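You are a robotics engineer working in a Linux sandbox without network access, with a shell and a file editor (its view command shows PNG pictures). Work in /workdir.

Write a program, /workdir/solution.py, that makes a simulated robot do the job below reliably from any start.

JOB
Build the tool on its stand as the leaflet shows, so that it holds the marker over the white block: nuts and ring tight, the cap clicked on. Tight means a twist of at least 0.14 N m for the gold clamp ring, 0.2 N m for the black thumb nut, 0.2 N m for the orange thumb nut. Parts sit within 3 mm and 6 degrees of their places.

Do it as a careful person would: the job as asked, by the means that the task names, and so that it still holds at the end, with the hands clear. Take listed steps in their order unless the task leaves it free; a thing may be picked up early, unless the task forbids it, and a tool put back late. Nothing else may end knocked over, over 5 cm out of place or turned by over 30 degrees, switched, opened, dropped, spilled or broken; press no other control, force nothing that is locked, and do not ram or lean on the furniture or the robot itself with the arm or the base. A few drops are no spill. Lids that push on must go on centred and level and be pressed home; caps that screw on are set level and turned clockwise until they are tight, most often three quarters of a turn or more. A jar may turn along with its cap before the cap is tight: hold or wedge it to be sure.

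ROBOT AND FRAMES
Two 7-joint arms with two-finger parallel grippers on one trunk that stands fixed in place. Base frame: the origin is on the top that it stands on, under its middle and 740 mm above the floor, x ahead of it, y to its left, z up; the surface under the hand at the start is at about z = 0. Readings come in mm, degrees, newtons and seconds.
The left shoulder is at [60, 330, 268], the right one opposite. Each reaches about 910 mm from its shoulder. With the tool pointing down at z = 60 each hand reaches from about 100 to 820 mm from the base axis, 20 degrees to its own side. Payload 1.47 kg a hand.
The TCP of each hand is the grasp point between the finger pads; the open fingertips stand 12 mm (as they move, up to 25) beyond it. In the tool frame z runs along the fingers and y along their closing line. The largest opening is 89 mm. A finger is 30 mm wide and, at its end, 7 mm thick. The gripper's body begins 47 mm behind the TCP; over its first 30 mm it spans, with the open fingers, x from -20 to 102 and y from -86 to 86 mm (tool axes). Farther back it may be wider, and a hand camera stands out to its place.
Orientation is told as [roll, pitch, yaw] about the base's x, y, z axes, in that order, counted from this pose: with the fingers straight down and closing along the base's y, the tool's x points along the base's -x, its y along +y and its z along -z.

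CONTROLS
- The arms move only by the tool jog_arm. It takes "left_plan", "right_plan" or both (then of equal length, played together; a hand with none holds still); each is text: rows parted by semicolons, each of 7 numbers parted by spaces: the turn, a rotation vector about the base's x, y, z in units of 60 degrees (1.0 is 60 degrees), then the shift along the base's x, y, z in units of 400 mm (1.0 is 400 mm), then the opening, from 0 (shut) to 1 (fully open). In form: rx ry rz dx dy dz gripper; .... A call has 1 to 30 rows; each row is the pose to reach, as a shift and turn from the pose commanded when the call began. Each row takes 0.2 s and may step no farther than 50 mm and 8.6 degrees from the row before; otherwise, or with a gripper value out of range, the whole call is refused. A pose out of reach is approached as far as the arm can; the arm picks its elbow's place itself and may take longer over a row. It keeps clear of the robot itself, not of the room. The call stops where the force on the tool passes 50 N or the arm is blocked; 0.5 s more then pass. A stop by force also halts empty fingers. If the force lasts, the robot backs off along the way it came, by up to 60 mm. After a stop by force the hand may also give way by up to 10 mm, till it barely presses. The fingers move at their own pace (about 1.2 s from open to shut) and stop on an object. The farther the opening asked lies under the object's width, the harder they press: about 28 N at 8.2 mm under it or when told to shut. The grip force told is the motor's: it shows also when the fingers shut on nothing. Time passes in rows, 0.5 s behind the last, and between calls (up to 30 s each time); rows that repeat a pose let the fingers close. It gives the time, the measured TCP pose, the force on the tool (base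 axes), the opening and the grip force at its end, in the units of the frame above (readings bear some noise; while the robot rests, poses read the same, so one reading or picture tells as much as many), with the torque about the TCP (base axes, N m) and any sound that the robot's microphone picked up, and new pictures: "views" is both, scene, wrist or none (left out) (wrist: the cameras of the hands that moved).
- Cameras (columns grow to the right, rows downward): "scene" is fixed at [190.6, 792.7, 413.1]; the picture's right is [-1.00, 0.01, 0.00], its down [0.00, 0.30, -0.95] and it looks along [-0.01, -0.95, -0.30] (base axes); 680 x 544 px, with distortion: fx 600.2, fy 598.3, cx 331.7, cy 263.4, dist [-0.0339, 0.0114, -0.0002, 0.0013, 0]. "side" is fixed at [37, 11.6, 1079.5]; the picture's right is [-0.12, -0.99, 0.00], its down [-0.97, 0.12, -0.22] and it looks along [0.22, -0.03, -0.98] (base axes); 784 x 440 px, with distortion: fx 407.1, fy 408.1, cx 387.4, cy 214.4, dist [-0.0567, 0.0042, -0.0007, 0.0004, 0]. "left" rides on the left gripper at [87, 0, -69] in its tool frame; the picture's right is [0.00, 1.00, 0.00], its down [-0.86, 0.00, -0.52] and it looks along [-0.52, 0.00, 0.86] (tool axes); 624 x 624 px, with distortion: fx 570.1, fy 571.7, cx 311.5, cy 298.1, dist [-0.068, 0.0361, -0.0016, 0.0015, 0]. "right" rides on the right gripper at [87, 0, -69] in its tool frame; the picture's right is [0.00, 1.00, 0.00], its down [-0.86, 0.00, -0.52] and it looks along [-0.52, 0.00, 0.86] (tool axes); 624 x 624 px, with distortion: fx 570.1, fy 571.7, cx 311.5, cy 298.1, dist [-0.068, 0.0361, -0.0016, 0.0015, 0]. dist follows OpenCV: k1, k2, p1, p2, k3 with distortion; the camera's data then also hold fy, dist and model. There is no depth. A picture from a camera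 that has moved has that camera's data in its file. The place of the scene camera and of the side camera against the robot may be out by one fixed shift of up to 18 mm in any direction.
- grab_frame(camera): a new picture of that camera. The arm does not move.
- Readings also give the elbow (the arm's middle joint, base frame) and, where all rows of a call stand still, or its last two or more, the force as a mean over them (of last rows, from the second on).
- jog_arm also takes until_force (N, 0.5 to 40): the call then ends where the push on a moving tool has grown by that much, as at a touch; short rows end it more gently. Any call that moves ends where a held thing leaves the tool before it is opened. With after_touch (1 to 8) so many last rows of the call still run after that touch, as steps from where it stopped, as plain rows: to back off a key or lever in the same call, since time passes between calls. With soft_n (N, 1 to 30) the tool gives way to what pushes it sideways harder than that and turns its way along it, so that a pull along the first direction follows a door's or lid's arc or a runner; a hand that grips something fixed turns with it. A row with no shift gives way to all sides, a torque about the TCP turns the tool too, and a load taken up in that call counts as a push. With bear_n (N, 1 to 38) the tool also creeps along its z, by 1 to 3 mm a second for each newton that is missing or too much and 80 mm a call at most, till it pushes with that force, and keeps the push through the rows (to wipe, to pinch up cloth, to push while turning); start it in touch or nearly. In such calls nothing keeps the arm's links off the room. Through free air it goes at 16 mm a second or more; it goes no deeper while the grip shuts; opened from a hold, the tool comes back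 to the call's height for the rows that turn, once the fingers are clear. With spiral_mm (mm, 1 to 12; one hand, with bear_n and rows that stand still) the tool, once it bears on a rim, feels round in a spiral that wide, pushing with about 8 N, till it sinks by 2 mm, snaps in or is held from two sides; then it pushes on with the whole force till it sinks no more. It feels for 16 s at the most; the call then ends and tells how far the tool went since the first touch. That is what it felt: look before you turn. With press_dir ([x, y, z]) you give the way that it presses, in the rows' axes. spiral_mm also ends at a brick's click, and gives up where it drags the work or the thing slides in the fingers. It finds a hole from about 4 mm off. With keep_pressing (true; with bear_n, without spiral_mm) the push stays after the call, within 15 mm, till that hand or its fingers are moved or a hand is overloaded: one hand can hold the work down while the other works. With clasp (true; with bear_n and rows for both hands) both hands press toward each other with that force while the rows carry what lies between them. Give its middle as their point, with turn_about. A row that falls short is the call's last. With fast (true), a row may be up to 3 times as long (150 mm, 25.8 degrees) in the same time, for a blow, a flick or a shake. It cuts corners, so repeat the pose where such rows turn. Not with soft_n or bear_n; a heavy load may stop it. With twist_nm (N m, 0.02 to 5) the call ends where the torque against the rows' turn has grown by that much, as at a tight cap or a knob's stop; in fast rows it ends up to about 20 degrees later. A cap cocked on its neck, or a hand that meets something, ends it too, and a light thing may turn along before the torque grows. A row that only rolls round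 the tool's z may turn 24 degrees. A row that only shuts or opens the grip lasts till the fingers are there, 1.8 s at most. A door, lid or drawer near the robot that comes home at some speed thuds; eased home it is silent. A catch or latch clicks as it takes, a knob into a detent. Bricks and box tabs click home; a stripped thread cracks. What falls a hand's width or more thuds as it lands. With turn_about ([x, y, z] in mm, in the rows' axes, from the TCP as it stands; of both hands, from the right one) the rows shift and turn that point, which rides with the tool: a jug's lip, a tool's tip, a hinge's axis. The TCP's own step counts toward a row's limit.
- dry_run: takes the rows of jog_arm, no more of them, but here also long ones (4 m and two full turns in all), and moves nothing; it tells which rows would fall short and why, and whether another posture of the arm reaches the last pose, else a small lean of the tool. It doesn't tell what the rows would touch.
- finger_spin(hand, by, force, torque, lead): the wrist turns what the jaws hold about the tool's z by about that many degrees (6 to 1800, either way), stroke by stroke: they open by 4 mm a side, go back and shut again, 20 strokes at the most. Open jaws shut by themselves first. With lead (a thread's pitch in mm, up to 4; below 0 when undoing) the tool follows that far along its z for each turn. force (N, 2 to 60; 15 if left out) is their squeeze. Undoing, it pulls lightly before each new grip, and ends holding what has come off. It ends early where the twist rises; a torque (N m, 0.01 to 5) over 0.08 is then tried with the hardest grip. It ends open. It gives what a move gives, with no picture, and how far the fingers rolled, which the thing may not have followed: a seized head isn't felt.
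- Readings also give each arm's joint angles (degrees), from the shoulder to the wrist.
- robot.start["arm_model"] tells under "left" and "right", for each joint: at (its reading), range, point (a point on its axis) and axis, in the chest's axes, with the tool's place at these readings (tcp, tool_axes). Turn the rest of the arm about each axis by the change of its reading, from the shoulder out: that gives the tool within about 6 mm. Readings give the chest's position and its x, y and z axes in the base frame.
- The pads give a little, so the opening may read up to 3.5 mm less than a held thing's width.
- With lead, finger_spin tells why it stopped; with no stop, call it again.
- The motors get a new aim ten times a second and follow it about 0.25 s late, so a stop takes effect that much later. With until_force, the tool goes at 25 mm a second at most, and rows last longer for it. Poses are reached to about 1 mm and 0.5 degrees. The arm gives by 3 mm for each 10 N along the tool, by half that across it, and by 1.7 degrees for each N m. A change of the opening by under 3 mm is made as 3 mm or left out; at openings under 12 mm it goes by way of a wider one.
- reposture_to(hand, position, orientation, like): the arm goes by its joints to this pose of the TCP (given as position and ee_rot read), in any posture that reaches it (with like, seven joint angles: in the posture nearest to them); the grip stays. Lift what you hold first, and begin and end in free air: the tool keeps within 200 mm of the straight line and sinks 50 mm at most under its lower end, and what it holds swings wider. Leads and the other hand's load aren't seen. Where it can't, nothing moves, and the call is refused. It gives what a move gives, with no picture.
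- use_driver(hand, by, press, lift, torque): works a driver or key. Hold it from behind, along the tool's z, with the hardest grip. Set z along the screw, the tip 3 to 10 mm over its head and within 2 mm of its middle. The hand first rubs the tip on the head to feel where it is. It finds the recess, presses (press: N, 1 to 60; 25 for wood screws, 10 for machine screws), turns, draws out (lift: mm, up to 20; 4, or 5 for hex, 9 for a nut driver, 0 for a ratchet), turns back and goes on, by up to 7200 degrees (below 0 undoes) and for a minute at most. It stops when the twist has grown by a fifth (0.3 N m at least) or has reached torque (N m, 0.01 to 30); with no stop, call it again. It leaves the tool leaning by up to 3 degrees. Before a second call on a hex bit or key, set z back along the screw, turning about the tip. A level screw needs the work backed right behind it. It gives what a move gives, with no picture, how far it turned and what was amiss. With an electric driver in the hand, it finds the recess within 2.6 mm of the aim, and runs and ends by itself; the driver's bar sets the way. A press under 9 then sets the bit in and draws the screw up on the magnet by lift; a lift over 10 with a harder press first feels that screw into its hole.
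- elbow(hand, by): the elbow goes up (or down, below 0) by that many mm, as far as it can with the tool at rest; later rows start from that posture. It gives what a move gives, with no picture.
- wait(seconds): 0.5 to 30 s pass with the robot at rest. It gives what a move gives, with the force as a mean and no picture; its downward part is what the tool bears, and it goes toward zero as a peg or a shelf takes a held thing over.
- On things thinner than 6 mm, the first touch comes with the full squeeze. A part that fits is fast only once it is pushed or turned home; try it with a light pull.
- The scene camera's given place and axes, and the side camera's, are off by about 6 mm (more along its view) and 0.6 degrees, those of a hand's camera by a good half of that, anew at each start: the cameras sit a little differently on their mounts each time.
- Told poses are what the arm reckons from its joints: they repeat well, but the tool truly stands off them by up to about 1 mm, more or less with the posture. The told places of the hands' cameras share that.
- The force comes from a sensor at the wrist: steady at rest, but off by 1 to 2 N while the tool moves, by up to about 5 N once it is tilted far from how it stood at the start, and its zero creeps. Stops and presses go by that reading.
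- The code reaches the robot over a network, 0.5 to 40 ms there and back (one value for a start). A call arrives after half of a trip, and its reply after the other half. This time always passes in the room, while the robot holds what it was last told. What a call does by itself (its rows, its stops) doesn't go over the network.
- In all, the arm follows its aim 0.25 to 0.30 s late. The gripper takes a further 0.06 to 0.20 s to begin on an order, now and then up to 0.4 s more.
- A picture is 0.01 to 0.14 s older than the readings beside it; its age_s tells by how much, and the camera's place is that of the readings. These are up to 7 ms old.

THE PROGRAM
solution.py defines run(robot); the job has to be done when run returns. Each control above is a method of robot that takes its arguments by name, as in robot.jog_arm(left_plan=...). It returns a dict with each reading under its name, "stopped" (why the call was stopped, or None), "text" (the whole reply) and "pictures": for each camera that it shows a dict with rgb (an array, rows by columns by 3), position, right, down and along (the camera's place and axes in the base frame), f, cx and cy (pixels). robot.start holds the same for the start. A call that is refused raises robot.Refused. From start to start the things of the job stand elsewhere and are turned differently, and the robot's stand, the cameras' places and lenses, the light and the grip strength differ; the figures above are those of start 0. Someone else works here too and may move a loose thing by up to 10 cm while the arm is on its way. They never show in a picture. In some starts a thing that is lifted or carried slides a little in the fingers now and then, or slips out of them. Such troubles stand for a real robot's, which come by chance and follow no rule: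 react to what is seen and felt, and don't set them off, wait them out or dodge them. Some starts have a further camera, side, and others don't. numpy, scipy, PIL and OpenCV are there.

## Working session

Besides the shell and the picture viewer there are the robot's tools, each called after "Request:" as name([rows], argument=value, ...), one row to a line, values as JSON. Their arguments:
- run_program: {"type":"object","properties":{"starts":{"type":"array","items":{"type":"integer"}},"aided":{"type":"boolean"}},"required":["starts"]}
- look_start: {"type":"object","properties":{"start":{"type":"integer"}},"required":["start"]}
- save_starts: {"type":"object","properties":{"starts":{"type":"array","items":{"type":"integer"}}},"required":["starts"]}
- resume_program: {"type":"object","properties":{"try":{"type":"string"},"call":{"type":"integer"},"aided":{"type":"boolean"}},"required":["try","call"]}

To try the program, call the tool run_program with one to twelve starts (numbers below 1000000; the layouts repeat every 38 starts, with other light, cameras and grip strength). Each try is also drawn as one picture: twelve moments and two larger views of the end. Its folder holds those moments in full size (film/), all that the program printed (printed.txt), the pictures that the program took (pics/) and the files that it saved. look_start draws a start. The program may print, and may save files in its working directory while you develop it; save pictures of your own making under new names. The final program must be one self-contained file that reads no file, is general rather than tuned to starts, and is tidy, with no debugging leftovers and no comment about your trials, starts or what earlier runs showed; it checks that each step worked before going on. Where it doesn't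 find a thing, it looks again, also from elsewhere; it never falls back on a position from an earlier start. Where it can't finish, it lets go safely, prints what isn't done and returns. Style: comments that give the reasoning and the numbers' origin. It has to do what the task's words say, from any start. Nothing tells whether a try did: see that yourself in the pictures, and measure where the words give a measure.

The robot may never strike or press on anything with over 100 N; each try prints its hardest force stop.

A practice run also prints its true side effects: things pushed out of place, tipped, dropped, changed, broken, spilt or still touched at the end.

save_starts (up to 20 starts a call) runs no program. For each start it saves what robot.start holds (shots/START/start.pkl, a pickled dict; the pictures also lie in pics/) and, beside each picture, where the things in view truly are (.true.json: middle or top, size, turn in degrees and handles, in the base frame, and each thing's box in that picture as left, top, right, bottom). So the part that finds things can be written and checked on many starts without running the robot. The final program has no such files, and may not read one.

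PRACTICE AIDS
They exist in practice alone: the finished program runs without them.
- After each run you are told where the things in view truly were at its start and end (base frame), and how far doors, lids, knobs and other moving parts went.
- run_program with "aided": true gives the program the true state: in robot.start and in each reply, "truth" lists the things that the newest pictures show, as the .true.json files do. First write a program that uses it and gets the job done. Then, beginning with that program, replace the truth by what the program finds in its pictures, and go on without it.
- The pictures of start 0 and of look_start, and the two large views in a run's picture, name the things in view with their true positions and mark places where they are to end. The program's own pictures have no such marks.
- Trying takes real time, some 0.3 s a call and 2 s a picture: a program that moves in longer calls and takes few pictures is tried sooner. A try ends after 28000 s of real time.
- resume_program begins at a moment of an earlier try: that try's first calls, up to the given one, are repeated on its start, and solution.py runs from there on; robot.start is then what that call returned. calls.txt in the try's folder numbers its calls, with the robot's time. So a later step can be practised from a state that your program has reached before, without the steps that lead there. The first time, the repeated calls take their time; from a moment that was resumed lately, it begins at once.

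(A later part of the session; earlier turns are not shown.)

```bash
cd /workdir; cat src/c_vision.py src/c_wander.py
```

```text
# ---------------------------------------------------------------- pictures

# The hand camera's told place in the tool frame; its columns are right, down and along.
CAMERA = np.array([[0, -0.85514, -0.5184, 87], [1, 0, 0, 0], [0, -0.5184, 0.85514, -69], [0, 0, 0, 1.0]])


class View:
    """A hand camera's picture. hand.mount corrects the camera's told place on the hand.

    The place that comes with a picture is about 1 mm off the frame in which
    the tool is read and moved, so it is reckoned from the tool's instead.
    """

    def __init__(self, picture, hand, opening):
        self.hand, self.opening = hand, opening
        self.rgb = np.asarray(picture["rgb"])
        self.tool = pose(*hand.reading("position"))
        self.tool[:3, :3] = Rotation.from_matrix(
            np.c_[picture["right"], picture["down"], picture["along"]] @ CAMERA[:3, :3].T).as_matrix()
        self.focal = np.array([picture["f"], picture.get("fy", picture["f"])])
        self.centre = np.array([picture["cx"], picture["cy"]])
        self.dist = np.array(picture.get("dist", np.zeros(5)))
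        self.size = np.array(self.rgb.shape[1::-1])

    @property
    def camera(self):
        return self.tool @ CAMERA @ self.hand.mount

    @property
    def eye(self):
        return self.camera[:3, 3]

    def project(self, points):
        """Pixels and depths of base-frame points; what is behind or far aside lands off the picture."""
        local = carry(inverse(self.camera), points)
        depth = local[..., 2]
        x, y = (np.clip(local[..., k] / np.maximum(depth, 1), -0.9, 0.9) for k in (0, 1))
        k1, k2, p1, p2 = self.dist[:4]
        r2 = x * x + y * y
        radial = 1 + k1 * r2 + k2 * r2 * r2
        bent = np.stack([x * radial + 2 * p1 * x * y + p2 * (r2 + 2 * x * x),
                         y * radial + p1 * (r2 + 2 * y * y) + 2 * p2 * x * y], -1)
        return np.where(depth[..., None] > 10, bent * self.focal + self.centre, -500), depth

    def inside(self, pixels, border=6):
        return ((pixels > border) & (pixels < self.size - 1 - border)).all(-1)

    def fingers(self):
        """The fingers as solids in the tool frame, a little oversize."""
        grow = np.array([[-1.0, -0.7, -1.0], [1.0, 0.7, 1.0]])
        return [faces_of(list(itertools.product(*(box + grow).T))) for box in hand_boxes(self.opening)[:6]]

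    def behind_fingers(self, points):
        to_tool = inverse(self.tool)
        return blocked(self.fingers, carry(to_tool, points), carry(to_tool, self.eye), 0)

    def open_mask(self):
        """1 where the picture shows the room, 0 on the fingers and just beside them."""
        mask = np.ones(self.rgb.shape[:2], np.uint8)
        for box in hand_boxes(self.opening)[:6]:
            corners = carry(self.tool, list(itertools.product(*box.T)))
            cv2.fillConvexPoly(mask, cv2.convexHull(self.project(corners)[0].astype(np.int32)), 0)
        return cv2.erode(mask, np.ones((25, 25), np.uint8))

    def smooth(self):
        return cv2.GaussianBlur(self.rgb.astype(np.float32), (0, 0), 0.8)

    def slopes(self):
        """Colour steps per pixel across and down, in units of the picture's own grain."""
        slopes = [cv2.Sobel(self.smooth, cv2.CV_32F, dx, 1 - dx) / 8 for dx in (1, 0)]
        grain = max(float(np.median(norm(slopes[0][::3, ::3]))), 0.7)
        return [s / grain for s in slopes]

    def field(self):
        """The sharp edges; dividing by a blurred copy takes the soft shadows out."""
        return edge_field(100 * (self.smooth + 20) / (cv2.GaussianBlur(self.smooth, (0, 0), 3) + 20), 0.3)

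    def gold_field(self, gap):
        """The outline of yellow things, with gaps of so many pixels filled: a spring is ragged and full of glints."""
        red, green, blue = (self.smooth + 8).transpose(2, 0, 1)
        disc = cv2.getStructuringElement(cv2.MORPH_ELLIPSE, (int(gap) | 1,) * 2)
        gold = cv2.morphologyEx(np.minimum(red, 1.2 * green) / blue, cv2.MORPH_CLOSE, disc)
        return edge_field(np.dstack([100 * gold] * 2), 0.3)

    def table_colour(self):
        """The table is the large bluish area."""
        pixels = self.smooth[::6, ::6].reshape(-1, 3)
        blueness = (pixels[:, 2] - pixels[:, 0]) / (pixels.sum(1) + 60)
        return np.median(pixels[blueness >= np.percentile(blueness, 70)], 0)

    def colours(self, points):
        """The colours at those of the points that are in the picture."""
        pixels = self.project(points)[0]
        column, row = pixels[self.inside(pixels, 1)].round().astype(int).T
        return self.smooth[row, column]

    def edge_offsets(self, pixels, normals, reach):
        """For each pixel, how far along its normal the likeliest edge lies, and how clear it is (0 to 1)."""
        steps = np.arange(-reach - 0.5, reach + 0.75, 0.5)
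        along = np.c_[-normals[:, 1], normals[:, 0]]
        rise = sideways = 0
        for aside in (-1.5, 0, 1.5):
            grid = (pixels[:, None] + steps[:, None] * normals[:, None] + aside * along[:, None]).astype(np.float32)
            dx, dy = (cv2.remap(s, grid, None, cv2.INTER_CUBIC) / 3 for s in self.slopes)
            rise = rise + dx * normals[:, None, :1] + dy * normals[:, None, 1:]
            sideways = sideways + dx * along[:, None, :1] + dy * along[:, None, 1:]
        rise, sideways = norm(rise), norm(sideways)
        inner = rise[:, 1:-1]
        peaks = (inner >= rise[:, :-2]) & (inner > rise[:, 2:]) & (sideways[:, 1:-1] < 0.5 * inner + 0.7)
        merit = peaks * np.sqrt(inner) * np.exp(-0.75 * (steps[1:-1] / reach) ** 2)
        row, best = np.arange(len(pixels)), merit.argmax(1)
        before, peak, after = (rise[row, best + k] for k in range(3))
        found = merit[row, best] > 0
        offset = steps[best + 1] + 0.25 * (before - after) / np.minimum(before - 2 * peak + after, -1e-6)
        return np.where(found, offset, 0), found * np.clip((peak - 1.3) / 3, 0, 1)


class Sight:
    """The edges of a shape that a view can show, when the shape stands about at the pose T.

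    others are (shape, pose) pairs that may stand in the way.
    """

    def __init__(self, view, shape, T, others=()):
        self.view = view
        points = shape.outline(carry(inverse(T), view.eye))
        world = carry(T, points)
        pixels, depth = view.project(world)
        free = ~blocked(shape.solids, points, carry(inverse(T), view.eye))
        keep = free & view.inside(pixels)
        if shape is not OPEN_FINGERS:
            keep[keep] = ~view.behind_fingers(world[keep])
        for other, there in others:
            back = inverse(there)
            keep[keep] = ~blocked(other.solids, carry(back, world[keep]), carry(back, view.eye), -0.7)
        # An edge counts by its length in the picture, up to 2.5 pixels for each point.
        step = norm(view.project(world + 0.1 * shape.edges[:, 3:6] @ T[:3, :3].T)[0] - pixels) * 10
        keep &= step > 0.25 * view.focal[0] / np.maximum(depth, 1)
        self.points, self.tangents = points[keep], shape.edges[keep, 3:6]
        self.weight = (shape.edges[:, 7] * np.minimum(step * shape.gap / 2.5, 1))[keep]
        self.share = shape.edges[keep, 7].sum() / max(shape.edges[free, 7].sum(), 1e-9)

    def measure(self, T, reach):
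        world = carry(T, self.points)
        pixels, depth = self.view.project(world)
        tangent = self.view.project(world + 0.1 * self.tangents @ T[:3, :3].T)[0] - pixels
        normals = np.c_[-tangent[:, 1], tangent[:, 0]] / np.maximum(norm(tangent), 1e-9)[:, None]
        return (world, pixels, depth, normals) + self.view.edge_offsets(pixels, normals, reach)

    def equations(self, T, centre, reach):
        """Normal equations for the twist about the centre that lays the edges on the picture's."""
        if len(self.points) < 6:
            return np.zeros((6, 6)), np.zeros(6)
        world, pixels, depth, normals, offset, clear = self.measure(T, reach)
        view = self.view
        scaled = normals * view.focal
        push = np.c_[scaled, -(normals * (pixels - view.centre)).sum(1)] / depth[:, None] @ view.camera[:3, :3].T
        jacobian = np.c_[push, np.cross(world - centre, push)]
        weight = self.weight * clear / (1 + (offset / (0.4 * reach)) ** 2) ** 2
        return jacobian.T @ (jacobian * weight[:, None]), jacobian.T @ (weight * offset)

    def backing(self, T, reach=2):
        """The weight of those edges that the picture bears out."""
        if len(self.points) < 6:
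            return 0.0
        offset, clear = self.measure(T, reach)[4:]
        return float(self.weight @ (np.minimum(2 * clear, 1) * (np.abs(offset) < 0.6 * reach)))

    def support(self, T):
        return self.backing(T) / (self.weight.sum() + 1e-9)


ON_TABLE = (20, 20, 0.01, 0.005, 0.005, 20)      # how far a standing thing's pose is free: mm, then degrees


def fit(view, shape, T, free=ON_TABLE, reaches=(6, 4, 3, 2, 2), others=(), axes=None, riders=()):
    """Lay the shape on the edges in the view. Returns its pose and the edges' support (0 to 1).

    free is the spread expected about T, in the base's axes or in the given ones. The search
    along each edge's normal narrows by the reaches (pixels). riders are (shape, pose) pairs
    that move with the shape.
    """
    centre = carry(T, shape.middle)
    frame = np.kron(np.eye(2), np.eye(3) if axes is None else axes[:3, :3])
    prior = frame @ np.diag(np.r_[free[:3], np.radians(free[3:])] ** -2.0) @ frame.T
    group, moved, sights = [(shape, T), *riders], np.zeros(6), []
    for turn, reach in enumerate(reaches):
        if turn % 2 == 0:
            sights = [Sight(view, *member, [*others, *group[:k], *group[k + 1:]]) for k, member in enumerate(group)]
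        for _ in range(2):
            A, b = prior.copy(), -prior @ moved
            for sight, (_, at) in zip(sights, group):
                more_A, more_b = sight.equations(at, centre + moved[:3], reach)
                A, b = A + more_A, b + more_b
            step = np.linalg.solve(A, b)
            group = [(member, twisted(at, step, centre + moved[:3])) for member, at in group]
            moved += step
    supports = [sight.support(at) for sight, (_, at) in zip(sights, group)]
    return group[0][1], float(np.average(supports, weights=[sight.weight.sum() + 1e-9 for sight in sights]))


def edge_field(image, blur):
    """Edge directions as complex numbers of twice their angle: length 1 on a clear edge, 0 on none."""
    image = cv2.GaussianBlur(np.sqrt(image + 8), (0, 0), 0.7)
    dx, dy = cv2.Sobel(image, cv2.CV_32F, 1, 0), cv2.Sobel(image, cv2.CV_32F, 0, 1)
    real, imaginary = (dx * dx - dy * dy).sum(2), 2 * (dx * dy).sum(2)
    power = np.hypot(real, imaginary)
    # Only the crest of an edge counts, so that a strong edge is no wider than a faint one.
    scale = 1 / (cv2.dilate(power, np.ones((3, 3), np.uint8)) + max(12 * np.median(power[power > 0]), 1.5))
    return cv2.GaussianBlur(real * scale, (0, 0), blur) + 1j * cv2.GaussianBlur(imaginary * scale, (0, 0), blur)


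# For the search, each kind's top face: its height, the grid's pitch, and the turns to try.
TOP_FACES = {"stand": (12, 3.0, np.arange(-111, -68, 1.5)), "rack": (20, 2.5, np.arange(-150, -29, 2.5)),
             "easel": (3, 3.0, np.arange(-12, 13, 1.5)),
             "mount": (24.3, 1.5, [0]), "block": (35, 2.0, np.arange(0, 180, 6)),
             "post": (75, 1.0, np.arange(0, 90, 9)), "body": (13.8, 2.0, np.arange(0, 180, 4)),
             "black nut": (14.5, 1.0, [0]), "orange nut": (14.5, 1.0, [0]), "ring": (15, 1.0, [0]),
             "carriage": (29.7, 1.5, np.arange(0, 360, 7.5)), "plate": (11.9, 1.5, np.arange(0, 90, 6))}
# The turns that look alike to that search; the whole model then tells them apart.
LOOK_ALIKE = {"mount": range(0, 180, 20), "block": (0, 180), "body": (0, 180), "plate": (0, 90, 180, 270)}


def top_face(kind):
    """The level edges of the top face, about their own middle; and that middle."""
    edges = SHAPES[kind].edges
    slack = 6 if kind == "block" else 1
    edges = edges[(np.abs(edges[:, 2] - TOP_FACES[kind][0]) < slack) & (np.abs(edges[:, 5]) < 0.5)]
    if kind == "mount":
        edges = edges[norm(edges[:, :2]) > 20]
    middle = (edges[:, :2].min(0) + edges[:, :2].max(0)) / 2
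    return edges[:, :2] - middle, np.arctan2(edges[:, 4], edges[:, 3]), middle


def candidates(view, kind, around, radius, count):
    """The likeliest poses of a standing thing: its top face is slid over a plan of the picture."""
    height, pitch, yaws = TOP_FACES[kind]
    points, angles, middle = top_face(kind)
    size = fft.next_fast_len(int(2 * (radius + norm(points).max() + norm(middle)) / pitch))
    axis = (np.arange(size) - size // 2) * pitch
    x, y = np.meshgrid(around[0] + axis, around[1] + axis)
    pixels, depth = view.project(np.stack([x, y, np.full_like(x, height)], -1))
    pixels = pixels.astype(np.float32)
    valid = cv2.remap(view.open_mask, pixels, None, cv2.INTER_NEAREST) * (depth < 750)
    if valid.sum() < 50:
        return []
    coarse = pitch * view.focal[0] / np.median(depth[valid > 0])
    source = cv2.GaussianBlur(view.smooth, (0, 0), 0.35 * coarse) if coarse > 1.3 else view.smooth
    plan = cv2.remap(source, pixels, None, cv2.INTER_LINEAR, borderMode=cv2.BORDER_REPLICATE)
    field = edge_field(plan * valid[..., None].astype(np.float32), 0.9)
    spectrum = fft.fft2((field * cv2.erode(valid, np.ones((9, 9), np.uint8))).astype(np.complex64))
    best, best_yaw = np.full((size, size), -1, np.float32), np.zeros((size, size))
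    for yaw in yaws:
        column, row = (points @ pose(yaw=yaw)[:2, :2].T / pitch).round().astype(int).T
        stamp = np.zeros((size, size), np.complex64)
        np.add.at(stamp, (row, column), -np.exp(2j * (angles + np.radians(yaw))) / len(points))
        score = fft.ifft2(spectrum * fft.fft2(stamp).conj()).real
        best_yaw[score > best] = yaw
        best = np.maximum(best, score)
    apart = 2 * int(9 / pitch) + 1
    peak = (best == cv2.dilate(best, np.ones((apart, apart), np.uint8))) & (best > 0.13)
    rows, columns = np.nonzero(peak & (np.hypot(x - around[0], y - around[1]) < radius + norm(middle)))
    order = np.argsort(-best[rows, columns])[:count]
    return [[pose(x[r, c], y[r, c], 0, best_yaw[r, c] + turn) @ pose(*-middle) for turn in LOOK_ALIKE.get(kind, (0,))]
            for r, c in zip(rows[order], columns[order])]


def patch(x0, x1, y0, y1, z):
    return np.array([(x, y, z) for x in np.linspace(x0, x1, 5) for y in np.linspace(y0, y1, 5)])


# Spots on each kind that show its own colour from above.
SWATCHES = {"stand": patch(-30, 60, -25, 45, 12), "rack": patch(-105, 60, 15, 25, 20), "mount": hoop(19, 24.3),
            "easel": patch(3, 5, -200, 200, 10),
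            "block": patch(-25, 10, -15, 15, 38), "post": hoop(5.3, 75), "body": patch(-75, -40, -12, 12, 13.8),
            "black nut": hoop(8, 15), "orange nut": hoop(8, 15), "ring": hoop(9.6, 15),
            "carriage": patch(-33, -18, -7, 7, 29.7), "plate": patch(-3, 18, -8, 8, 11.9),
            "rod": hoop(1, 60), "spring": hoop(3, 17), "marker": hoop(2, 110), "cap": hoop(3, 30)}


def coloured_like(view, kind, colours):
    """Which of the colours fit a kind of thing. Shares of red, green and blue bear any light."""
    red, green, blue = colours = np.moveaxis(colours + 3, -1, 0)
    light = colours.sum(0) / view.table_colour.sum()
    warm = np.log(red / blue) - np.log(view.table_colour[0] / view.table_colour[2])
    if kind in ("orange nut", "marker", "cap"):
        return (red > 1.55 * green) & (red > (2 if kind == "orange nut" else 1.5) * blue)
    if kind == "ring":
        return (green > 1.5 * blue) & (0.95 * green < red) & (red < 1.55 * green)
    if kind == "spring":
        return (warm > 0.25) & (red < 1.55 * green)
    if kind == "plate":
        return (green > 1.35 * red) & (green > blue)
    if kind == "rack":
        return (red > 1.1 * green) & (1.1 * green > 1.2 * blue)
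    if kind == "rod":       # a mirror
        return warm < 0.6
    grey = (colours.max(0) < 1.45 * colours.min(0)) & (warm > 0.08)
    return grey & (light < 0.75 if kind in ("black nut", "mount") else light > 0.45)


def right_colour(view, kind, T):
    colours = view.colours(carry(T, SWATCHES[kind]))
    return len(colours) > 4 and coloured_like(view, kind, np.median(colours, 0))


def striped_end(view, T):
    """How much redder the block is near its +x end than near the other."""
    def redness(sign):
        colours = view.colours(carry(T, [(sign * x, y, 39) for x in np.arange(16, 29) for y in (-8, 0, 8)]))
        return np.mean(colours[:, 0] / (colours[:, 1] + 5)) if len(colours) else 1.0
    return redness(1) - redness(-1)


def ends_on_table(view, T):
    """Whether paper gives way to table at each lower corner of the easel that is in view, and one is."""
    def blueness(x, y, z):
        points = carry(T, [(x, y, z)])
        colours = view.colours(points[~view.behind_fingers(points)]) + 3
        return np.log(colours[0, 2] / colours[0, 0] * view.table_colour[0] / view.table_colour[2]) if len(colours) else None
    corners = [(blueness(5, 200 * side, 12), blueness(12, 232 * side, 0)) for side in (-1, 1)]
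    return (any(None not in corner for corner in corners)
            and all((paper is None or paper < -0.1) and (table is None or table > -0.12) for paper, table in corners))


def search(view, kind, around, radius, count=4, others=()):
    """The standing things of one kind in a view, best first, as (support, pose)."""
    shape, found = SHAPES[kind], []
    for turns in candidates(view, kind, around, radius, count):
        if not any(right_colour(view, kind, T) for T in turns):
            continue
        if kind == "block":
            turns = [max(turns, key=lambda T: striped_end(view, T))]
        if kind == "easel":     # only its lower edge was matched, and that slides along itself
            slides = [turns[0] @ pose(y=y) for y in range(-240, 241, 8)]
            turns = sorted((T for T in slides if ends_on_table(view, T)),
                           key=lambda T: -Sight(view, shape, T).backing(T, 5))[:2]
            if not turns:
                continue
        # The search is good to about 3 mm, which is more pixels in a near picture.
        reach = int(np.clip(3 * view.focal[0] / norm(turns[0][:3, 3] - view.eye), 4, 10))
        tries = [fit(view, shape, T, reaches=(reach, 3), others=others) for T in turns]
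        T, support = fit(view, shape, max(tries, key=lambda t: t[1])[0], reaches=(3, 2, 2), others=others)
        if kind == "block" and striped_end(view, T) < 0.08:
            continue
        if right_colour(view, kind, T):
            found.append((support * min(1.0, 0.4 + Sight(view, shape, T).share), T))
    return sorted(found, key=lambda f: -f[0])



# ---------------------------------------------------------------- things in any pose

class Clues:
    """The edges in a view that the known things don't account for, when a kind of thing is sought near a point."""

    def __init__(self, view, known, kind, near):
        self.view, self.kind, self.blurs = view, kind, {}
        self.mask = view.open_mask.copy()
        for thing in known:
            # A part may lie on the stand or the rack, so their tops are left open.
            flat = thing.kind in ("stand", "rack")
            for skin in thing.shape.skins[flat:]:
                self.cover(carry(thing.pose, skin))
            if flat:
                pixels, depth = view.project(carry(thing.pose, thing.shape.rows[:, :3]))
                for pixel, far in zip(pixels[depth > 40], depth[depth > 40]):
                    cv2.circle(self.mask, pixel.astype(int), int(2.8 * view.focal[0] / far) + 1, 0, -1)
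        self.field = (view.gold_field(4.5 * self.scale(near)) if kind == "spring" else view.field) * self.mask

    def cover(self, points):
        pixels, depth = self.view.project(points)
        if (depth > 40).sum() > 2:
            outline = cv2.convexHull(pixels[depth > 40].astype(np.int32))
            cv2.fillConvexPoly(self.mask, outline, 0)
            cv2.polylines(self.mask, [outline], True, 0, 9)

    def scale(self, point):
        """Pixels to the millimetre at a point."""
        return self.view.focal[0] / max(self.view.project(point)[1], 40)

    def at(self, image, points):
        """An image's values at the points; 0 outside the picture."""
        pixels = self.view.project(points)[0]
        column, row = pixels.clip(0, self.view.size - 1).astype(int).T
        return image[row, column] * self.view.inside(pixels)

    def blurred(self, pixels):
        """The field spread by so many pixels, as two channels; a clear edge keeps the length 1."""
        key = round(max(pixels, 1) * 2) / 2
        if key not in self.blurs:
            field = cv2.GaussianBlur(np.dstack([self.field.real, self.field.imag]), (0, 0), key) * (0.5 + key)
            self.blurs[key] = (field / np.maximum(norm(field), 1)[..., None]).astype(np.float32)
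        return self.blurs[key]

    def strangeness(self, points):
        """How much unexplained edge lies within 5 mm or so of each point, at half its worth where
        the colour is wrong; and whether the view shows the point."""
        spread = 5 * self.view.focal[0] / self.view.eye[2]
        tint = coloured_like(self.view, self.kind, self.view.smooth) * self.mask
        edges, tint, free = (self.at(cv2.GaussianBlur(image.astype(np.float32), (0, 0), spread), points)
                             for image in (np.abs(self.field), tint, self.mask))
        return edges / (free + 0.1) * np.minimum(0.5 + 3 * tint, 1) * (free > 0.3), free > 0.3

    def drawing(self, shape, T):
        """The shape's edges that face this view at the pose T: points (own frame), and strokes that add up to 1."""
        eye = carry(inverse(T), self.view.eye)
        points = shape.outline(eye)
        keep = ~blocked(shape.solids, points, eye)
        world = carry(T, points[keep])
        step = self.view.project(world + shape.edges[keep, 3:6] @ T[:3, :3].T)[0] - self.view.project(world)[0]
        weight = shape.edges[keep, 7] * norm(step) + 1e-9
        return points[keep], -np.exp(2j * np.arctan2(step[:, 1], step[:, 0])) * weight / weight.sum()

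    def agreement(self, drawing, poses, blur):
        """How well the picture bears a drawing out (0 to 1) at each of some nearly equal poses."""
        points, strokes = drawing
        world = points @ poses[:, :3, :3].swapaxes(1, 2) + poses[:, None, :3, 3]
        field = cv2.remap(self.blurred(blur * self.scale(world[0, 0])), self.view.project(world)[0].astype(np.float32),
                          None, cv2.INTER_LINEAR)
        return field[..., 0] @ strokes.real + field[..., 1] @ strokes.imag


LONG = ("post", "rod", "spring", "marker", "cap")
DISCS = ("black nut", "orange nut", "ring")
EITHER_END = ("post", "rod", "spring")


def attitudes(kind, step):
    """The ways in which a fallen thing may be turned, about a step (degrees) apart.

    Long and round things may point anywhere; the broad ones land on their base, or lean on an edge.
    """
    if kind not in LONG + DISCS:
        leans = [pose()] + [pose(yaw=way, pitch=12) @ pose(yaw=-way) for way in range(0, 360, 90)]
        return [lean @ pose(yaw=yaw) for lean in leans for yaw in np.arange(0, 360, step)]
    found = [pose(yaw=yaw) for yaw in range(15, 90, 15) if kind == "post"]
    for tilt in np.linspace(0, 180, 2 * round(90 / step) + 1):
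        if tilt < 90.1 or kind not in EITHER_END:
            count = max(round(360 * np.sin(np.radians(tilt)) / step), 1)
            found += [pose(yaw=360 * k / count, pitch=tilt) for k in range(count)]
    return found


def centred(shape, T, point):
    """T moved so that the shape's middle is at the point."""
    return shifted(T, *(point - carry(T, shape.middle)))


def rough_poses(clues, kind, centre, count):
    """The likeliest poses near a point. For each attitude the drawing is slid over each view, and
    the scores are added up over a grid in space."""
    shape = SHAPES[kind]
    cell = max(1.0, shape.radius / 25)
    reach = int(min(shape.radius + 15, 55) / cell)
    size = fft.next_fast_len(2 * (reach + int(shape.radius / cell) + 2))
    across, up = np.arange(-reach, reach + 1) * cell, np.arange(max(centre[2] - 35, 2), centre[2] + 45, cell)
    grid = np.stack(np.meshgrid(centre[0] + across, centre[1] + across, up), -1).reshape(-1, 3)
    plans = []
    for clue in clues:
        middle, pitch = clue.view.project(centre)[0], cell * clue.scale(centre)
        axis = (np.arange(size) - size // 2) * pitch
        pixels = (np.dstack(np.meshgrid(axis, axis)) + middle).astype(np.float32)
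        field = cv2.remap(clue.blurred(0.9 * pitch), pixels, None, cv2.INTER_LINEAR)
        column, row = ((clue.view.project(grid)[0] - middle) / pitch + size // 2).round().clip(0, size - 1).astype(int).T
        plans.append((clue, middle, pitch, fft.fft2(field[..., 0] + 1j * field[..., 1]), row * size + column))
    found = []
    for attitude in attitudes(kind, np.degrees(3.2 * cell / shape.radius)):
        T, total = centred(shape, attitude, centre), 0
        for clue, middle, pitch, spectrum, index in plans:
            points, strokes = clue.drawing(shape, T)
            column, row = ((clue.view.project(carry(T, points))[0] - middle) / pitch).round().astype(int).T
            stamp = np.zeros((size, size), np.complex64)
            np.add.at(stamp, (row % size, column % size), strokes)
            total = total + fft.ifft2(spectrum * fft.fft2(stamp).conj()).real.ravel()[index]
        total[grid[:, 2] < centre[2] - carry(T, shape.skin)[:, 2].min() - 2 * cell] = -1     # sunk into the table
        found.append((total.max(), centred(shape, T, grid[total.argmax()])))
    kept = []
    for _, T in sorted(found, key=lambda f: -f[0]):
        if len(kept) < count and not any(alike(T, other, 8 + shape.radius / 3, 20) for other in kept):
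            kept.append(T)
    return kept


def likeness(clues, shape, T):
    """How well all the views bear a pose out (0 to 1). What is hidden in a view doesn't count against it;
    the square roots make a match in one view alone count for little."""
    roots = shown = 0
    for clue in clues:
        points, strokes = drawing = clue.drawing(shape, T)
        share = np.abs(strokes) @ clue.at(clue.mask, carry(T, points))
        roots += np.sqrt(share * max(clue.agreement(drawing, T[None], 0.7)[0], 0))
        shown += share
    return float(roots / max(shown, 0.7 * len(clues))) ** 2


def polish(clues, shape, T, free=(1, 1, 1, 1, 1, 1), blurs=(2, 1.4, 1, 0.7, 0.7)):
    """Climb to the pose that the views bear out best, by trials of shrinking size along and about
    the free ones of the base's axes. Returns its likeness and the pose."""
    trials = np.random.default_rng(0)
    for blur in blurs:
        drawings = [clue.drawing(shape, T) for clue in clues]
        for size in (1.0, 0.5, 0.25):
            twists = trials.normal(size=(120, 6)) * (trials.random((120, 6)) < 0.6) * size * blur * free
            twists[0] = 0
            poses = np.tile(T, (120, 1, 1))
            poses[:, :3, :3] = Rotation.from_rotvec(twists[:, 3:] / shape.radius).as_matrix() @ T[:3, :3]
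            poses[:, :3, 3] = carry(T, shape.middle) + twists[:, :3] - poses[:, :3, :3] @ shape.middle
            T = poses[sum(clue.agreement(drawing, poses, blur) for clue, drawing in zip(clues, drawings)).argmax()]
    return likeness(clues, shape, T), T


def best_pose(clues, kind, centre):
    """The pose near a point that fits a thing of this kind best, with its likeness."""
    found = [polish(clues, SHAPES[kind], T) for T in rough_poses(clues, kind, centre, 8)]
    return max((f for f in found if any(right_colour(clue.view, kind, f[1]) for clue in clues)),
               key=lambda f: f[0], default=(0.0, None))
```

```bash
cd /workdir; cat src/d_arm.py src/e_hand.py
```

```text
# ---------------------------------------------------------------- arm kinematics

def turning(axis, angles):
    """Rotation matrices about one axis, for an array of angles in radians."""
    K = np.cross(np.eye(3), axis)
    angles = np.asarray(angles)[..., None, None]
    return np.eye(3) + np.sin(angles) * K + (1 - np.cos(angles)) * (K @ K)


def apply(matrices, vectors):
    return (matrices @ vectors[..., None])[..., 0]


def turn_onto(axis, p, q):
    """The angle about the axis that turns p toward q."""
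    return np.arctan2((np.cross(axis, p) * q).sum(-1), (p * q).sum(-1) - (p @ axis) * (q @ axis))


def turns_giving(axis, p, q, product):
    """The two angles about the axis at which p, once turned, has this dot product with q (nan if none)."""
    size = norm(np.cross(axis, p)) * norm(np.cross(axis, q))
    cosine = (product - (p @ axis) * (q @ axis)) / np.maximum(size, 1e-9)
    spread = np.arccos(np.where(np.abs(cosine) <= 1.001, np.clip(cosine, -1, 1), np.nan))
    return turn_onto(axis, p, q) + np.multiply.outer((-1, 1), spread)


class Arm:
    """One arm's joints, as robot.start["arm_model"] tells them."""

    def __init__(self, model, chest):
        self.at, self.limits = np.array(model["at"]), np.array(model["range"])
        self.axes = np.array(model["axis"]) @ chest[:3, :3].T
        self.axes /= norm(self.axes)[:, None]
        self.points = carry(chest, model["point"])
        home = np.eye(4)
        home[:3, :3] = Rotation.from_matrix(np.transpose(model["tool_axes"])).as_matrix()
        home[:3, 3] = model["tcp"]
        self.home = chest @ home
        self.shoulder, upper, elbow, wrist, _, flange = self.points[1:]
        knuckle = flange - 97 * self.home[:3, 2]
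        # Balls round the links: the joint that each rides behind, its middle and its radius.
        housing = self.shoulder + 65 * self.axes[1] * self.axes[0, 2]
        balls = ([(1, p, 55) for p in (housing, housing + 0.3 * (upper - self.shoulder))]
                 + [(2, p, 58) for p in np.linspace(self.shoulder, upper, 5)[1:]] + [(3, elbow, 75)]
                 + [(3, p, r) for p, r in zip(np.linspace(elbow, wrist, 7)[1:], (85, 75, 62, 55, 55, 58))]
                 + [(5, knuckle, 52), (5, flange, 45)])
        self.ball_joint, self.ball_middle, self.ball_radius = (np.array(column) for column in zip(*balls))

    def links(self, joints):
        """How each link has moved from the model's own posture, for an array of postures."""
        angles = np.radians(joints - self.at)
        moves, total = [], np.eye(4)
        for k in range(7):
            step = np.zeros(angles.shape[:-1] + (4, 4))
            step[..., :3, :3] = turning(self.axes[k], angles[..., k])
            step[..., :3, 3] = self.points[k] - step[..., :3, :3] @ self.points[k]
            step[..., 3, 3] = 1
            total = total @ step
            moves.append(total)
        return np.stack(moves, -3)

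    def tool(self, joints):
        return self.links(joints)[..., 6, :, :] @ self.home

    def balls(self, joints):
        moves = self.links(joints)[..., self.ball_joint, :, :]
        return apply(moves[..., :3, :3], self.ball_middle) + moves[..., :3, 3]

    def postures(self, T):
        """All postures that reach a tool pose, 2 degrees inside the limits.

        Joint 7 is stepped through, beginning where the arm lies in one upright
        plane. For each step the others follow in closed form, as the axes of
        joints 1 to 3 meet in the shoulder and those of 5 and 6 in the wrist.
        """
        a, shoulder, elbow, wrist = self.axes, self.shoulder, self.points[3], self.points[4]
        G = T @ inverse(self.home)
        outward = G[:3, :3].T @ ((T[:3, 3] - shoulder) * (1, 1, 0))
        t7 = np.pi / 2 - turn_onto(a[6], a[5], outward) + np.radians(np.arange(0, 360, 6.0))
        back = turning(a[6], -t7)
        R = G[:3, :3] @ back
        span = carry(G, back @ (wrist - self.points[6]) + self.points[6]) - shoulder
        forearm, upper = wrist - elbow, shoulder - elbow
        t4 = turns_giving(a[3], forearm, upper, (forearm @ forearm + upper @ upper - norm(span) ** 2) / 2)
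        span4, span6 = forearm - turning(a[3], -t4) @ upper, apply(R.swapaxes(-1, -2), span)
        t6 = turns_giving(a[5], span6, a[4], span4 @ a[4])
        t5 = turn_onto(a[4], apply(turning(a[5], t6), span6), span4)
        R3 = R @ (turning(a[3], t4) @ turning(a[4], t5) @ turning(a[5], t6)).swapaxes(-1, -2)
        t2 = turns_giving(a[1], a[2], a[0], R3 @ a[2] @ a[0])
        t1 = turn_onto(a[0], turning(a[1], t2) @ a[2], R3 @ a[2])
        rest = (turning(a[0], t1) @ turning(a[1], t2)).swapaxes(-1, -2) @ R3
        t3 = turn_onto(a[2], a[3], rest @ a[3])
        joints = np.degrees(np.stack(np.broadcast_arrays(t1, t2, t3, t4, t5, t6, t7), -1)).reshape(-1, 7) + self.at
        middle = self.limits.mean(1)
        joints = wrap(joints[~np.isnan(joints).any(1)] - middle) + middle
        return joints[self.slack(joints).min(1) > 2]

    def slack(self, joints):
        return np.minimum(joints - self.limits[:, 0], self.limits[:, 1] - joints)

    def strain(self, joints):
        """Near 0 for an easy posture: elbow up, arm in one plane, no joint near its end."""
        near_end = np.maximum(1 - self.slack(joints) / (20, 20, 20, 14, 20, 20, 25), 0) ** 2
        stretched = np.maximum(1 - (joints[..., 3] - 20) / 25, 0) ** 2     # the arm is straight at about 23 degrees
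        return 4 * near_end.sum(-1) + 3 * stretched + ((joints[..., [2, 4]] / 50) ** 2).sum(-1)

# ---------------------------------------------------------------- clearance and moves

class Thing:
    """A part or a piece of furniture, at the pose where it was last seen. It moves along with its base."""

    def __init__(self, kind, T, base=None):
        self.kind, self.shape, self.pose, self.base = kind, SHAPES[kind], T, base
        self.placed = self.lost = False

    @property
    def middle(self):
        return carry(self.pose, self.shape.middle)


def ball_skin(count=160):
    z = np.linspace(-1, 1, count)
    angle = np.arange(count) * np.pi * (3 - np.sqrt(5))
    return np.c_[np.sqrt(1 - z * z) * np.cos(angle), np.sqrt(1 - z * z) * np.sin(angle), z]


def box_corners(boxes):
    return np.concatenate([list(itertools.product(*box.T)) for box in boxes])


def lowest(boxes, T):
    return carry(T, box_corners(boxes))[:, 2].min()


def box_gap(boxes, T, points):
    """How near the points come to boxes that are given in the frame T (up to 60 mm)."""
    local = carry(inverse(T), points)
    local = local[((local > boxes.min((0, 1)) - 60) & (local < boxes.max((0, 1)) + 60)).all(1)]
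    outside = np.maximum(boxes[:, None, 0] - local, local - boxes[:, None, 1]).clip(0)
    return float(np.sqrt((outside * outside).sum(-1).min(initial=3600)))


def swept(boxes, travel):
    """The room that the boxes take when the tool comes in along its z."""
    return boxes - np.array([(0, 0, travel), (0, 0, 0)])


def backed(T, distance):
    return T @ pose(z=-distance)


# The robot refuses a move that brings a hand within about 200 mm of the other arm's shoulder.
SHOULDER_ROOM = np.concatenate([hoop(165, z, 48) for z in range(230, 701, 20)])


class Surroundings:
    """All that one arm must keep clear of, as points: the things, and the other arm.

    A plan for later moves leaves that arm out, as it will have made way by then. For a part
    that lies on something, that top is the floor, and what is lower doesn't count.
    """

    def __init__(self, hand, skip=(), later=False, floor=0.0):
        self.hand, self.floor, other = hand, floor, hand.other
        clouds = [carry(t.pose, t.shape.skin) for t in hand.cell.known(without=[hand.load, *skip])]
        clouds.append(SHOULDER_ROOM + other.arm.shoulder * (1, 1, 0))
        if not later:
            clouds += [middle + r * ball_skin() for middle, r in zip(other.arm.balls(other.joints), other.arm.ball_radius)]
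            clouds.append(carry(other.pose, box_corners(hand_boxes(other.width))))
        points = np.concatenate(clouds)
        self.points, self.tree = points[points[:, 2] > floor + 1], cKDTree(points, balanced_tree=False)

    def gap(self, boxes, T):
        return box_gap(boxes, T, self.points)

    def arm_gap(self, joints):
        """The room round the links from the elbow on; the upper arm only sweeps over its own column."""
        arm = self.hand.arm
        balls = arm.balls(joints)[..., 5:, :]
        distance = np.minimum(self.tree.query(balls, distance_upper_bound=150)[0], balls[..., 2])
        return (distance - arm.ball_radius[5:]).min(-1)

    def tool_gap(self, T, opening):
        """The room round the gripper and its load, the table included."""
        return min(self.hand.lowest_point(T, opening), *(self.gap(*solid) for solid in self.hand.bulk(T, opening)))

    def posture(self, poses):
        """The easiest posture at the first pose from which the arm can pass through the rest, and its cost."""
        arm, later, total = self.hand.arm, None, None
        for T in poses[::-1]:
            joints = arm.postures(T)
            joints = joints[np.argsort(arm.strain(joints))[:30]]
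            if not len(joints):
                return np.inf, None
            gap = self.arm_gap(joints)
            cost = (arm.strain(joints) + np.where(gap > 5, (1 - gap / 50).clip(0) * 3, np.inf)) / len(poses)
            if later is not None:
                change = np.abs(joints[:, None] - later)
                cost += (total + (change[..., [0, 2, 4]].max(-1) / 30) ** 2
                         + np.where(change.max(-1) > 110, np.inf, 0)).min(1)
            later, total = joints, cost
        return float(total.min()), later[total.argmin()]


def between(A, B, count):
    """Poses on the straight way from A to B, in count steps."""
    twist = np.r_[B[:3, 3] - A[:3, 3], np.radians(turn_between(A, B))]
    return [twisted(A, twist * k / count, A[:3, 3]) for k in range(1, count + 1)]


OVER_PARTS = 114.0      # the hands cross the bench above the tallest loose part, the body (108 mm)


class Hand:
    """One arm with its gripper and camera."""

    def __init__(self, cell, side):
        self.cell, self.side = cell, side
        chest = pose(*cell.readings["chest position"])
        chest[:3, :3] = np.transpose(cell.readings["chest axes"])
        self.arm = Arm(cell.readings["arm_model"][side], chest)
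        self.mount = np.eye(4)
        self.aim = self.pose            # the pose last commanded, from which rows count
        self.opening = FULL_OPENING     # as last asked; 0 when it grips
        self.load = self.hold = None    # what it holds, and that thing's pose in the tool frame
        self.seen = self.held = None    # that pose as the camera shows it, and the opening read on gripping
        self.pick = None                # how and where it was taken
        self.way_out = None             # in a tight place: the direction out, and how far along it the free air begins
        self.failures = []              # tool poses at which something went wrong

    def reading(self, name):
        return np.array(self.cell.readings[f"{self.side}_{name}"], float)

    @property
    def other(self):
        return self.cell.hands[self is self.cell.hands[0]]

    @property
    def pose(self):
        return pose(*self.reading("position"), *self.reading("ee_rot")[::-1]) @ DOWN

    @property
    def joints(self):
        return self.reading("joint angles")

    @property
    def width(self):
        return float(self.reading("grip_width"))

    def bulk(self, T, opening):
        """The boxes round the gripper and its load at the tool pose T, each set with its frame."""
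        return [(hand_boxes(opening), T)] + ([(self.load.shape.bounds, T @ self.hold)] if self.load else [])

    def lowest_point(self, T, opening):
        return min(lowest(*solid) for solid in self.bulk(T, opening))

    def distrust(self, T):
        """The extra cost of a pose like those that failed before."""
        return 1.5 * sum(alike(T, failure, 25, 25) for failure in self.failures)

    def look(self):
        picture = self.cell.call("grab_frame", camera=self.side)["pictures"][self.side]
        return View(picture, self, self.width)

    def plan(self, rows):
        """jog_arm's text for (pose, opening) rows."""
        numbers = [np.r_[turn_between(self.aim, T) / 60, (T[:3, 3] - self.aim[:3, 3]) / 400, min(opening / FULL_OPENING, 1)]
                   for T, opening in rows]
        return {f"{self.side}_plan": "; ".join(" ".join(f"{n:.6f}" for n in row) for row in numbers)}

    def act(self, control, aim=None, **arguments):
        """Call a control that moves this hand. Friction leaves it up to 0.7 mm off its aim; if it
        is farther off, or was stopped, or finds its own way, the robot has taken a new aim where it is."""
        reply = self.cell.call(control, **arguments)
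        kept = (aim is not None and not reply["stopped"] and norm(aim[:3, 3] - self.pose[:3, 3]) < 1.5 + 0.4 * norm(self.reading("force"))
                and norm(turn_between(aim, self.pose)) < 1.5)
        self.aim = aim if kept else self.pose
        if self.load and ("left the tool" in str(reply["stopped"]) or self.width < self.held - 3.5):
            thing, self.load = self.load, None
            thing.pose, thing.lost = self.pose @ self.hold, True
            raise Trouble(f"the {thing.kind} slipped out of the fingers")
        return reply

    def jog(self, rows, **options):
        """Play (pose, opening) rows. Returns why they were stopped, or None."""
        aim = None if "bear_n" in options else rows[-1][0]
        self.opening = rows[-1][1]
        return self.act("jog_arm", aim, views="none", **self.plan(rows), **options)["stopped"]

    def rows(self, stops, step):
        """Poses on the straight ways from stop to stop; a row may turn by 8.6 degrees at most."""
        poses = [self.aim]
        for T in stops:
            count = max(norm(T[:3, 3] - poses[-1][:3, 3]) / step, norm(turn_between(poses[-1], T)) / 8)
            poses += between(poses[-1], T, int(np.clip(np.ceil(count), 1, 28)))
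        return poses[1:]

    def move(self, T, step=40.0, within=5.0):
        """Go straight to T through free air, and get within so many mm of it."""
        stopped = self.jog([(P, self.opening) for P in self.rows([T], step) + [T]])
        if stopped or norm(self.pose[:3, 3] - T[:3, 3]) > within:
            raise Blocked(f"the {self.side} hand did not get through: {stopped or 'out of reach'}")

    def enter(self, outward):
        """Note the way out, before going from here into a tight place."""
        self.way_out = np.array(outward), np.dot(outward, self.aim[:3, 3])

    def leave(self, farther=0.0):
        """Go back out; it does no harm if the arm falls a little short."""
        outward, level = self.way_out
        self.move(shifted(self.aim, *outward * max(level + farther - outward @ self.aim[:3, 3], 0)), 25, np.inf)
        self.way_out = None

    def feel(self, stops, force, step=4.0):
        """Go through the stops until the push has grown by the force. Returns whether it touched."""
        return bool(self.jog([(P, self.opening) for P in self.rows(stops, step)], until_force=force))

    def set_fingers(self, opening):
        self.jog([(self.aim, opening)] * 2)

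    def bear(self, force, rows=3, **options):
        """Creep down until the tool pushes with the force."""
        self.jog([(self.aim, self.opening)] * rows, bear_n=force, press_dir=[0, 0, -1], **options)

    def roll(self, angle, pace, **options):
        """Turn about the tool's axis, clockwise from above, by so many degrees a row."""
        count = int(np.ceil(abs(angle) / pace))
        return self.jog([(self.aim @ pose(yaw=angle * k / count), self.opening) for k in range(1, count + 1)], **options)

    def exit(self, T, joints, level, around, opening):
        """A straight way from T up to a level, and a little aside if that gives more room or reach.

        Returns the pose and the posture at its end, or None.
        """
        best, least = (-np.inf, None), min(around.tool_gap(T, opening), 10) - 1
        for aside in np.r_[[(0, 0, 0)], hoop(60, 0, 8), hoop(130, 0, 8), hoop(220, 0, 8)]:
            P = shifted(T, *aside[:2], max(level - T[2, 3], 0))
            if norm(P[:3, 3] - T[:3, 3]) < 3:
                P, posture = T, joints
            else:
                postures = self.arm.postures(P)
                postures = postures[np.abs(postures - joints).max(1) < 60]
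                if not len(postures):
                    continue
                posture = postures[(norm(postures - joints) / 30 + self.arm.strain(postures)).argmin()]
            strained = max(self.arm.strain(posture) - self.arm.strain(joints), 0)
            merit = min(around.tool_gap(P, opening), 25) - norm(aside) / 15 - 4 * strained
            if merit > best[0] and all(around.tool_gap(Q, opening) >= least for Q in between(T, P, 8)):
                best = merit, (P, posture)
            if best[0] > 21:
                break
        return best[1]

    def route(self, T, joints, around, floor, opening):
        """The lowest clear way to T: up, across by the joints, and down. Returns the ends and the postures across."""
        arm = self.arm

        def clear(a, b):
            """A move by the joints may stray a little from the straight joint path, so it gets 20 mm of room."""
            path = np.linspace(a, b, int(np.abs(b - a).max() / 4) + 2)
            if around.arm_gap(path).min() < 5:
                return False
            poses = arm.tool(path)
            least = max(min(20, *(around.tool_gap(poses[k], opening) - 2 for k in (0, -1))), 7)
            return all(around.tool_gap(P, opening) > least for P in poses)

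        floor = max(min(self.pose[2, 3], T[2, 3]), floor)
        if norm(T[:2, 3] - self.pose[:2, 3]) > 20 or norm(turn_between(self.pose, T)) > 20:
            floor = max(floor, *(P[2, 3] - self.lowest_point(P, opening) + OVER_PARTS for P in (self.pose, T)))
        for detour, level in itertools.product((False, True), np.arange(floor, floor + 420, 40)):
            ends = self.exit(self.pose, self.joints, level, around, opening), self.exit(T, joints, level, around, opening)
            if None in ends:
                continue
            (up, over), stops = zip(*ends)
            if detour:      # by way of an easy posture, 350 mm out from the shoulder
                toward = np.radians(np.mean([stop[0] + stop[2] for stop in stops]) * arm.axes[0, 2])
                spot = arm.shoulder[:2] + 350 * np.array([np.cos(toward), np.sin(toward)])
                easy = around.posture([tool_pose((*spot, max(level, 380)), np.degrees(toward) + 180)])[1]
                stops = stops[0], easy, stops[1]
            if stops[1] is not None and all(clear(a, b) for a, b in zip(stops, stops[1:])):
                return up, stops, over
        raise Trouble(f"no clear way for the {self.side} hand")

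    def reposture(self, T, joints):
        angles = Rotation.from_matrix((T @ DOWN)[:3, :3]).as_euler("xyz", degrees=True)
        reply = self.act("reposture_to", T, hand=self.side, position=T[:3, 3].tolist(),
                         orientation=angles.tolist(), like=joints.tolist())
        if reply["stopped"]:
            raise Blocked(f"the {self.side} arm was stopped: {reply['stopped']}")

    def travel(self, T, joints=None, floor=0.0, opening=None):
        """Go to a pose in free air, in the given posture or else the easiest, crossing no lower than the floor."""
        around = Surroundings(self)
        joints = around.posture([T])[1] if joints is None else joints
        if joints is None:
            raise Trouble(f"out of the {self.side} hand's reach")
        if opening is not None and opening < self.opening - 1:
            self.set_fingers(opening)
        # reposture_to wants the tool near the straight line, so a wide swing goes in legs of so many degrees.
        for leg in (70, 35, 20):
            up, stops, over = self.route(T, joints, around, floor, max(self.width, opening or 0))
            legs = [q for a, b in zip(stops, stops[1:])
                    for q in np.linspace(a, b, int(np.abs(b - a)[:6].max() / leg) + 2)[1:]]
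            try:
                if norm(up[:3, 3] - self.pose[:3, 3]) > 1:
                    self.move(up)
                if opening is not None and opening > self.opening + 1:
                    self.set_fingers(opening)
                for q in legs[:-1]:
                    self.reposture(self.arm.tool(q), q)
                self.reposture(over, legs[-1])
                if over is not T:
                    self.move(T)
                return
            except Blocked as why:
                print(f"{why}; trying a higher way")
                floor = up[2, 3] + 40
        raise Trouble(f"the {self.side} hand can't get there")


class Cell:
    """The robot, its latest readings, and what is known of the bench."""

    def __init__(self, robot):
        self.robot, self.readings = robot, robot.start
        self.hands = [Hand(self, side) for side in ("left", "right")]
        self.things = [Thing("trunk", pose())]
        self.sounds = []

    def call(self, control, **arguments):
        try:
            reply = getattr(self.robot, control)(**arguments)
        except self.robot.Refused as why:
            raise Blocked(f"{control} was refused: {why}") from why
        self.readings = reply if "left_position" in reply else self.readings
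        self.sounds.append(str(reply.get("heard", "")))
        return reply

    def all_of(self, kind):
        return [thing for thing in self.things if thing.kind == kind]

    @property
    def stand(self):
        return next(iter(self.all_of("stand")), None)

    def known(self, without=()):
        return [thing for thing in self.things if not thing.lost and thing not in without]

    def solids(self, without=()):
        """The things that may hide others in a picture, as (shape, pose) pairs."""
        return [(t.shape, t.pose) for t in self.known(without) if t.kind != "walls"]

    def move(self, thing, T):
        """Note a thing's new pose, and that of all that rides on it."""
        for rider in self.things:
            if rider.base is thing:
                self.move(rider, T @ inverse(thing.pose) @ rider.pose)
        thing.pose = T

    def on_bench(self, points):
        """The bench reaches 650 mm to each side of the stand; until that is found, the middle is searched."""
        x, y = self.stand.pose[:2, 3] if self.stand else (100, 0)
        return (np.abs(points[:, 1] - y) < (630 if self.stand else 400)) & (points[:, 0] < x + 380) & (points[:, 0] > -60)

    def make_way(self, hand, floor=0.0):
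        """Park the other hand high up, out on its own side."""
        other = hand.other
        side = np.sign(other.arm.shoulder[1])
        if other.pose[2, 3] > 430 and side * other.pose[1, 3] > 480:
            return
        around = Surroundings(other)
        for azimuth in (85, 70, 55, 40):
            spot = other.arm.shoulder[:2] + carry(pose(yaw=side * azimuth), (270, 0, 0))[:2]
            T = tool_pose((*spot, 460), side * (azimuth + 110))
            cost, joints = around.posture([T])
            if cost < 1 and around.tool_gap(T, FULL_OPENING) > 45:
                other.travel(T, joints, floor)
                return
        raise Trouble(f"no room to park the {other.side} hand")
```

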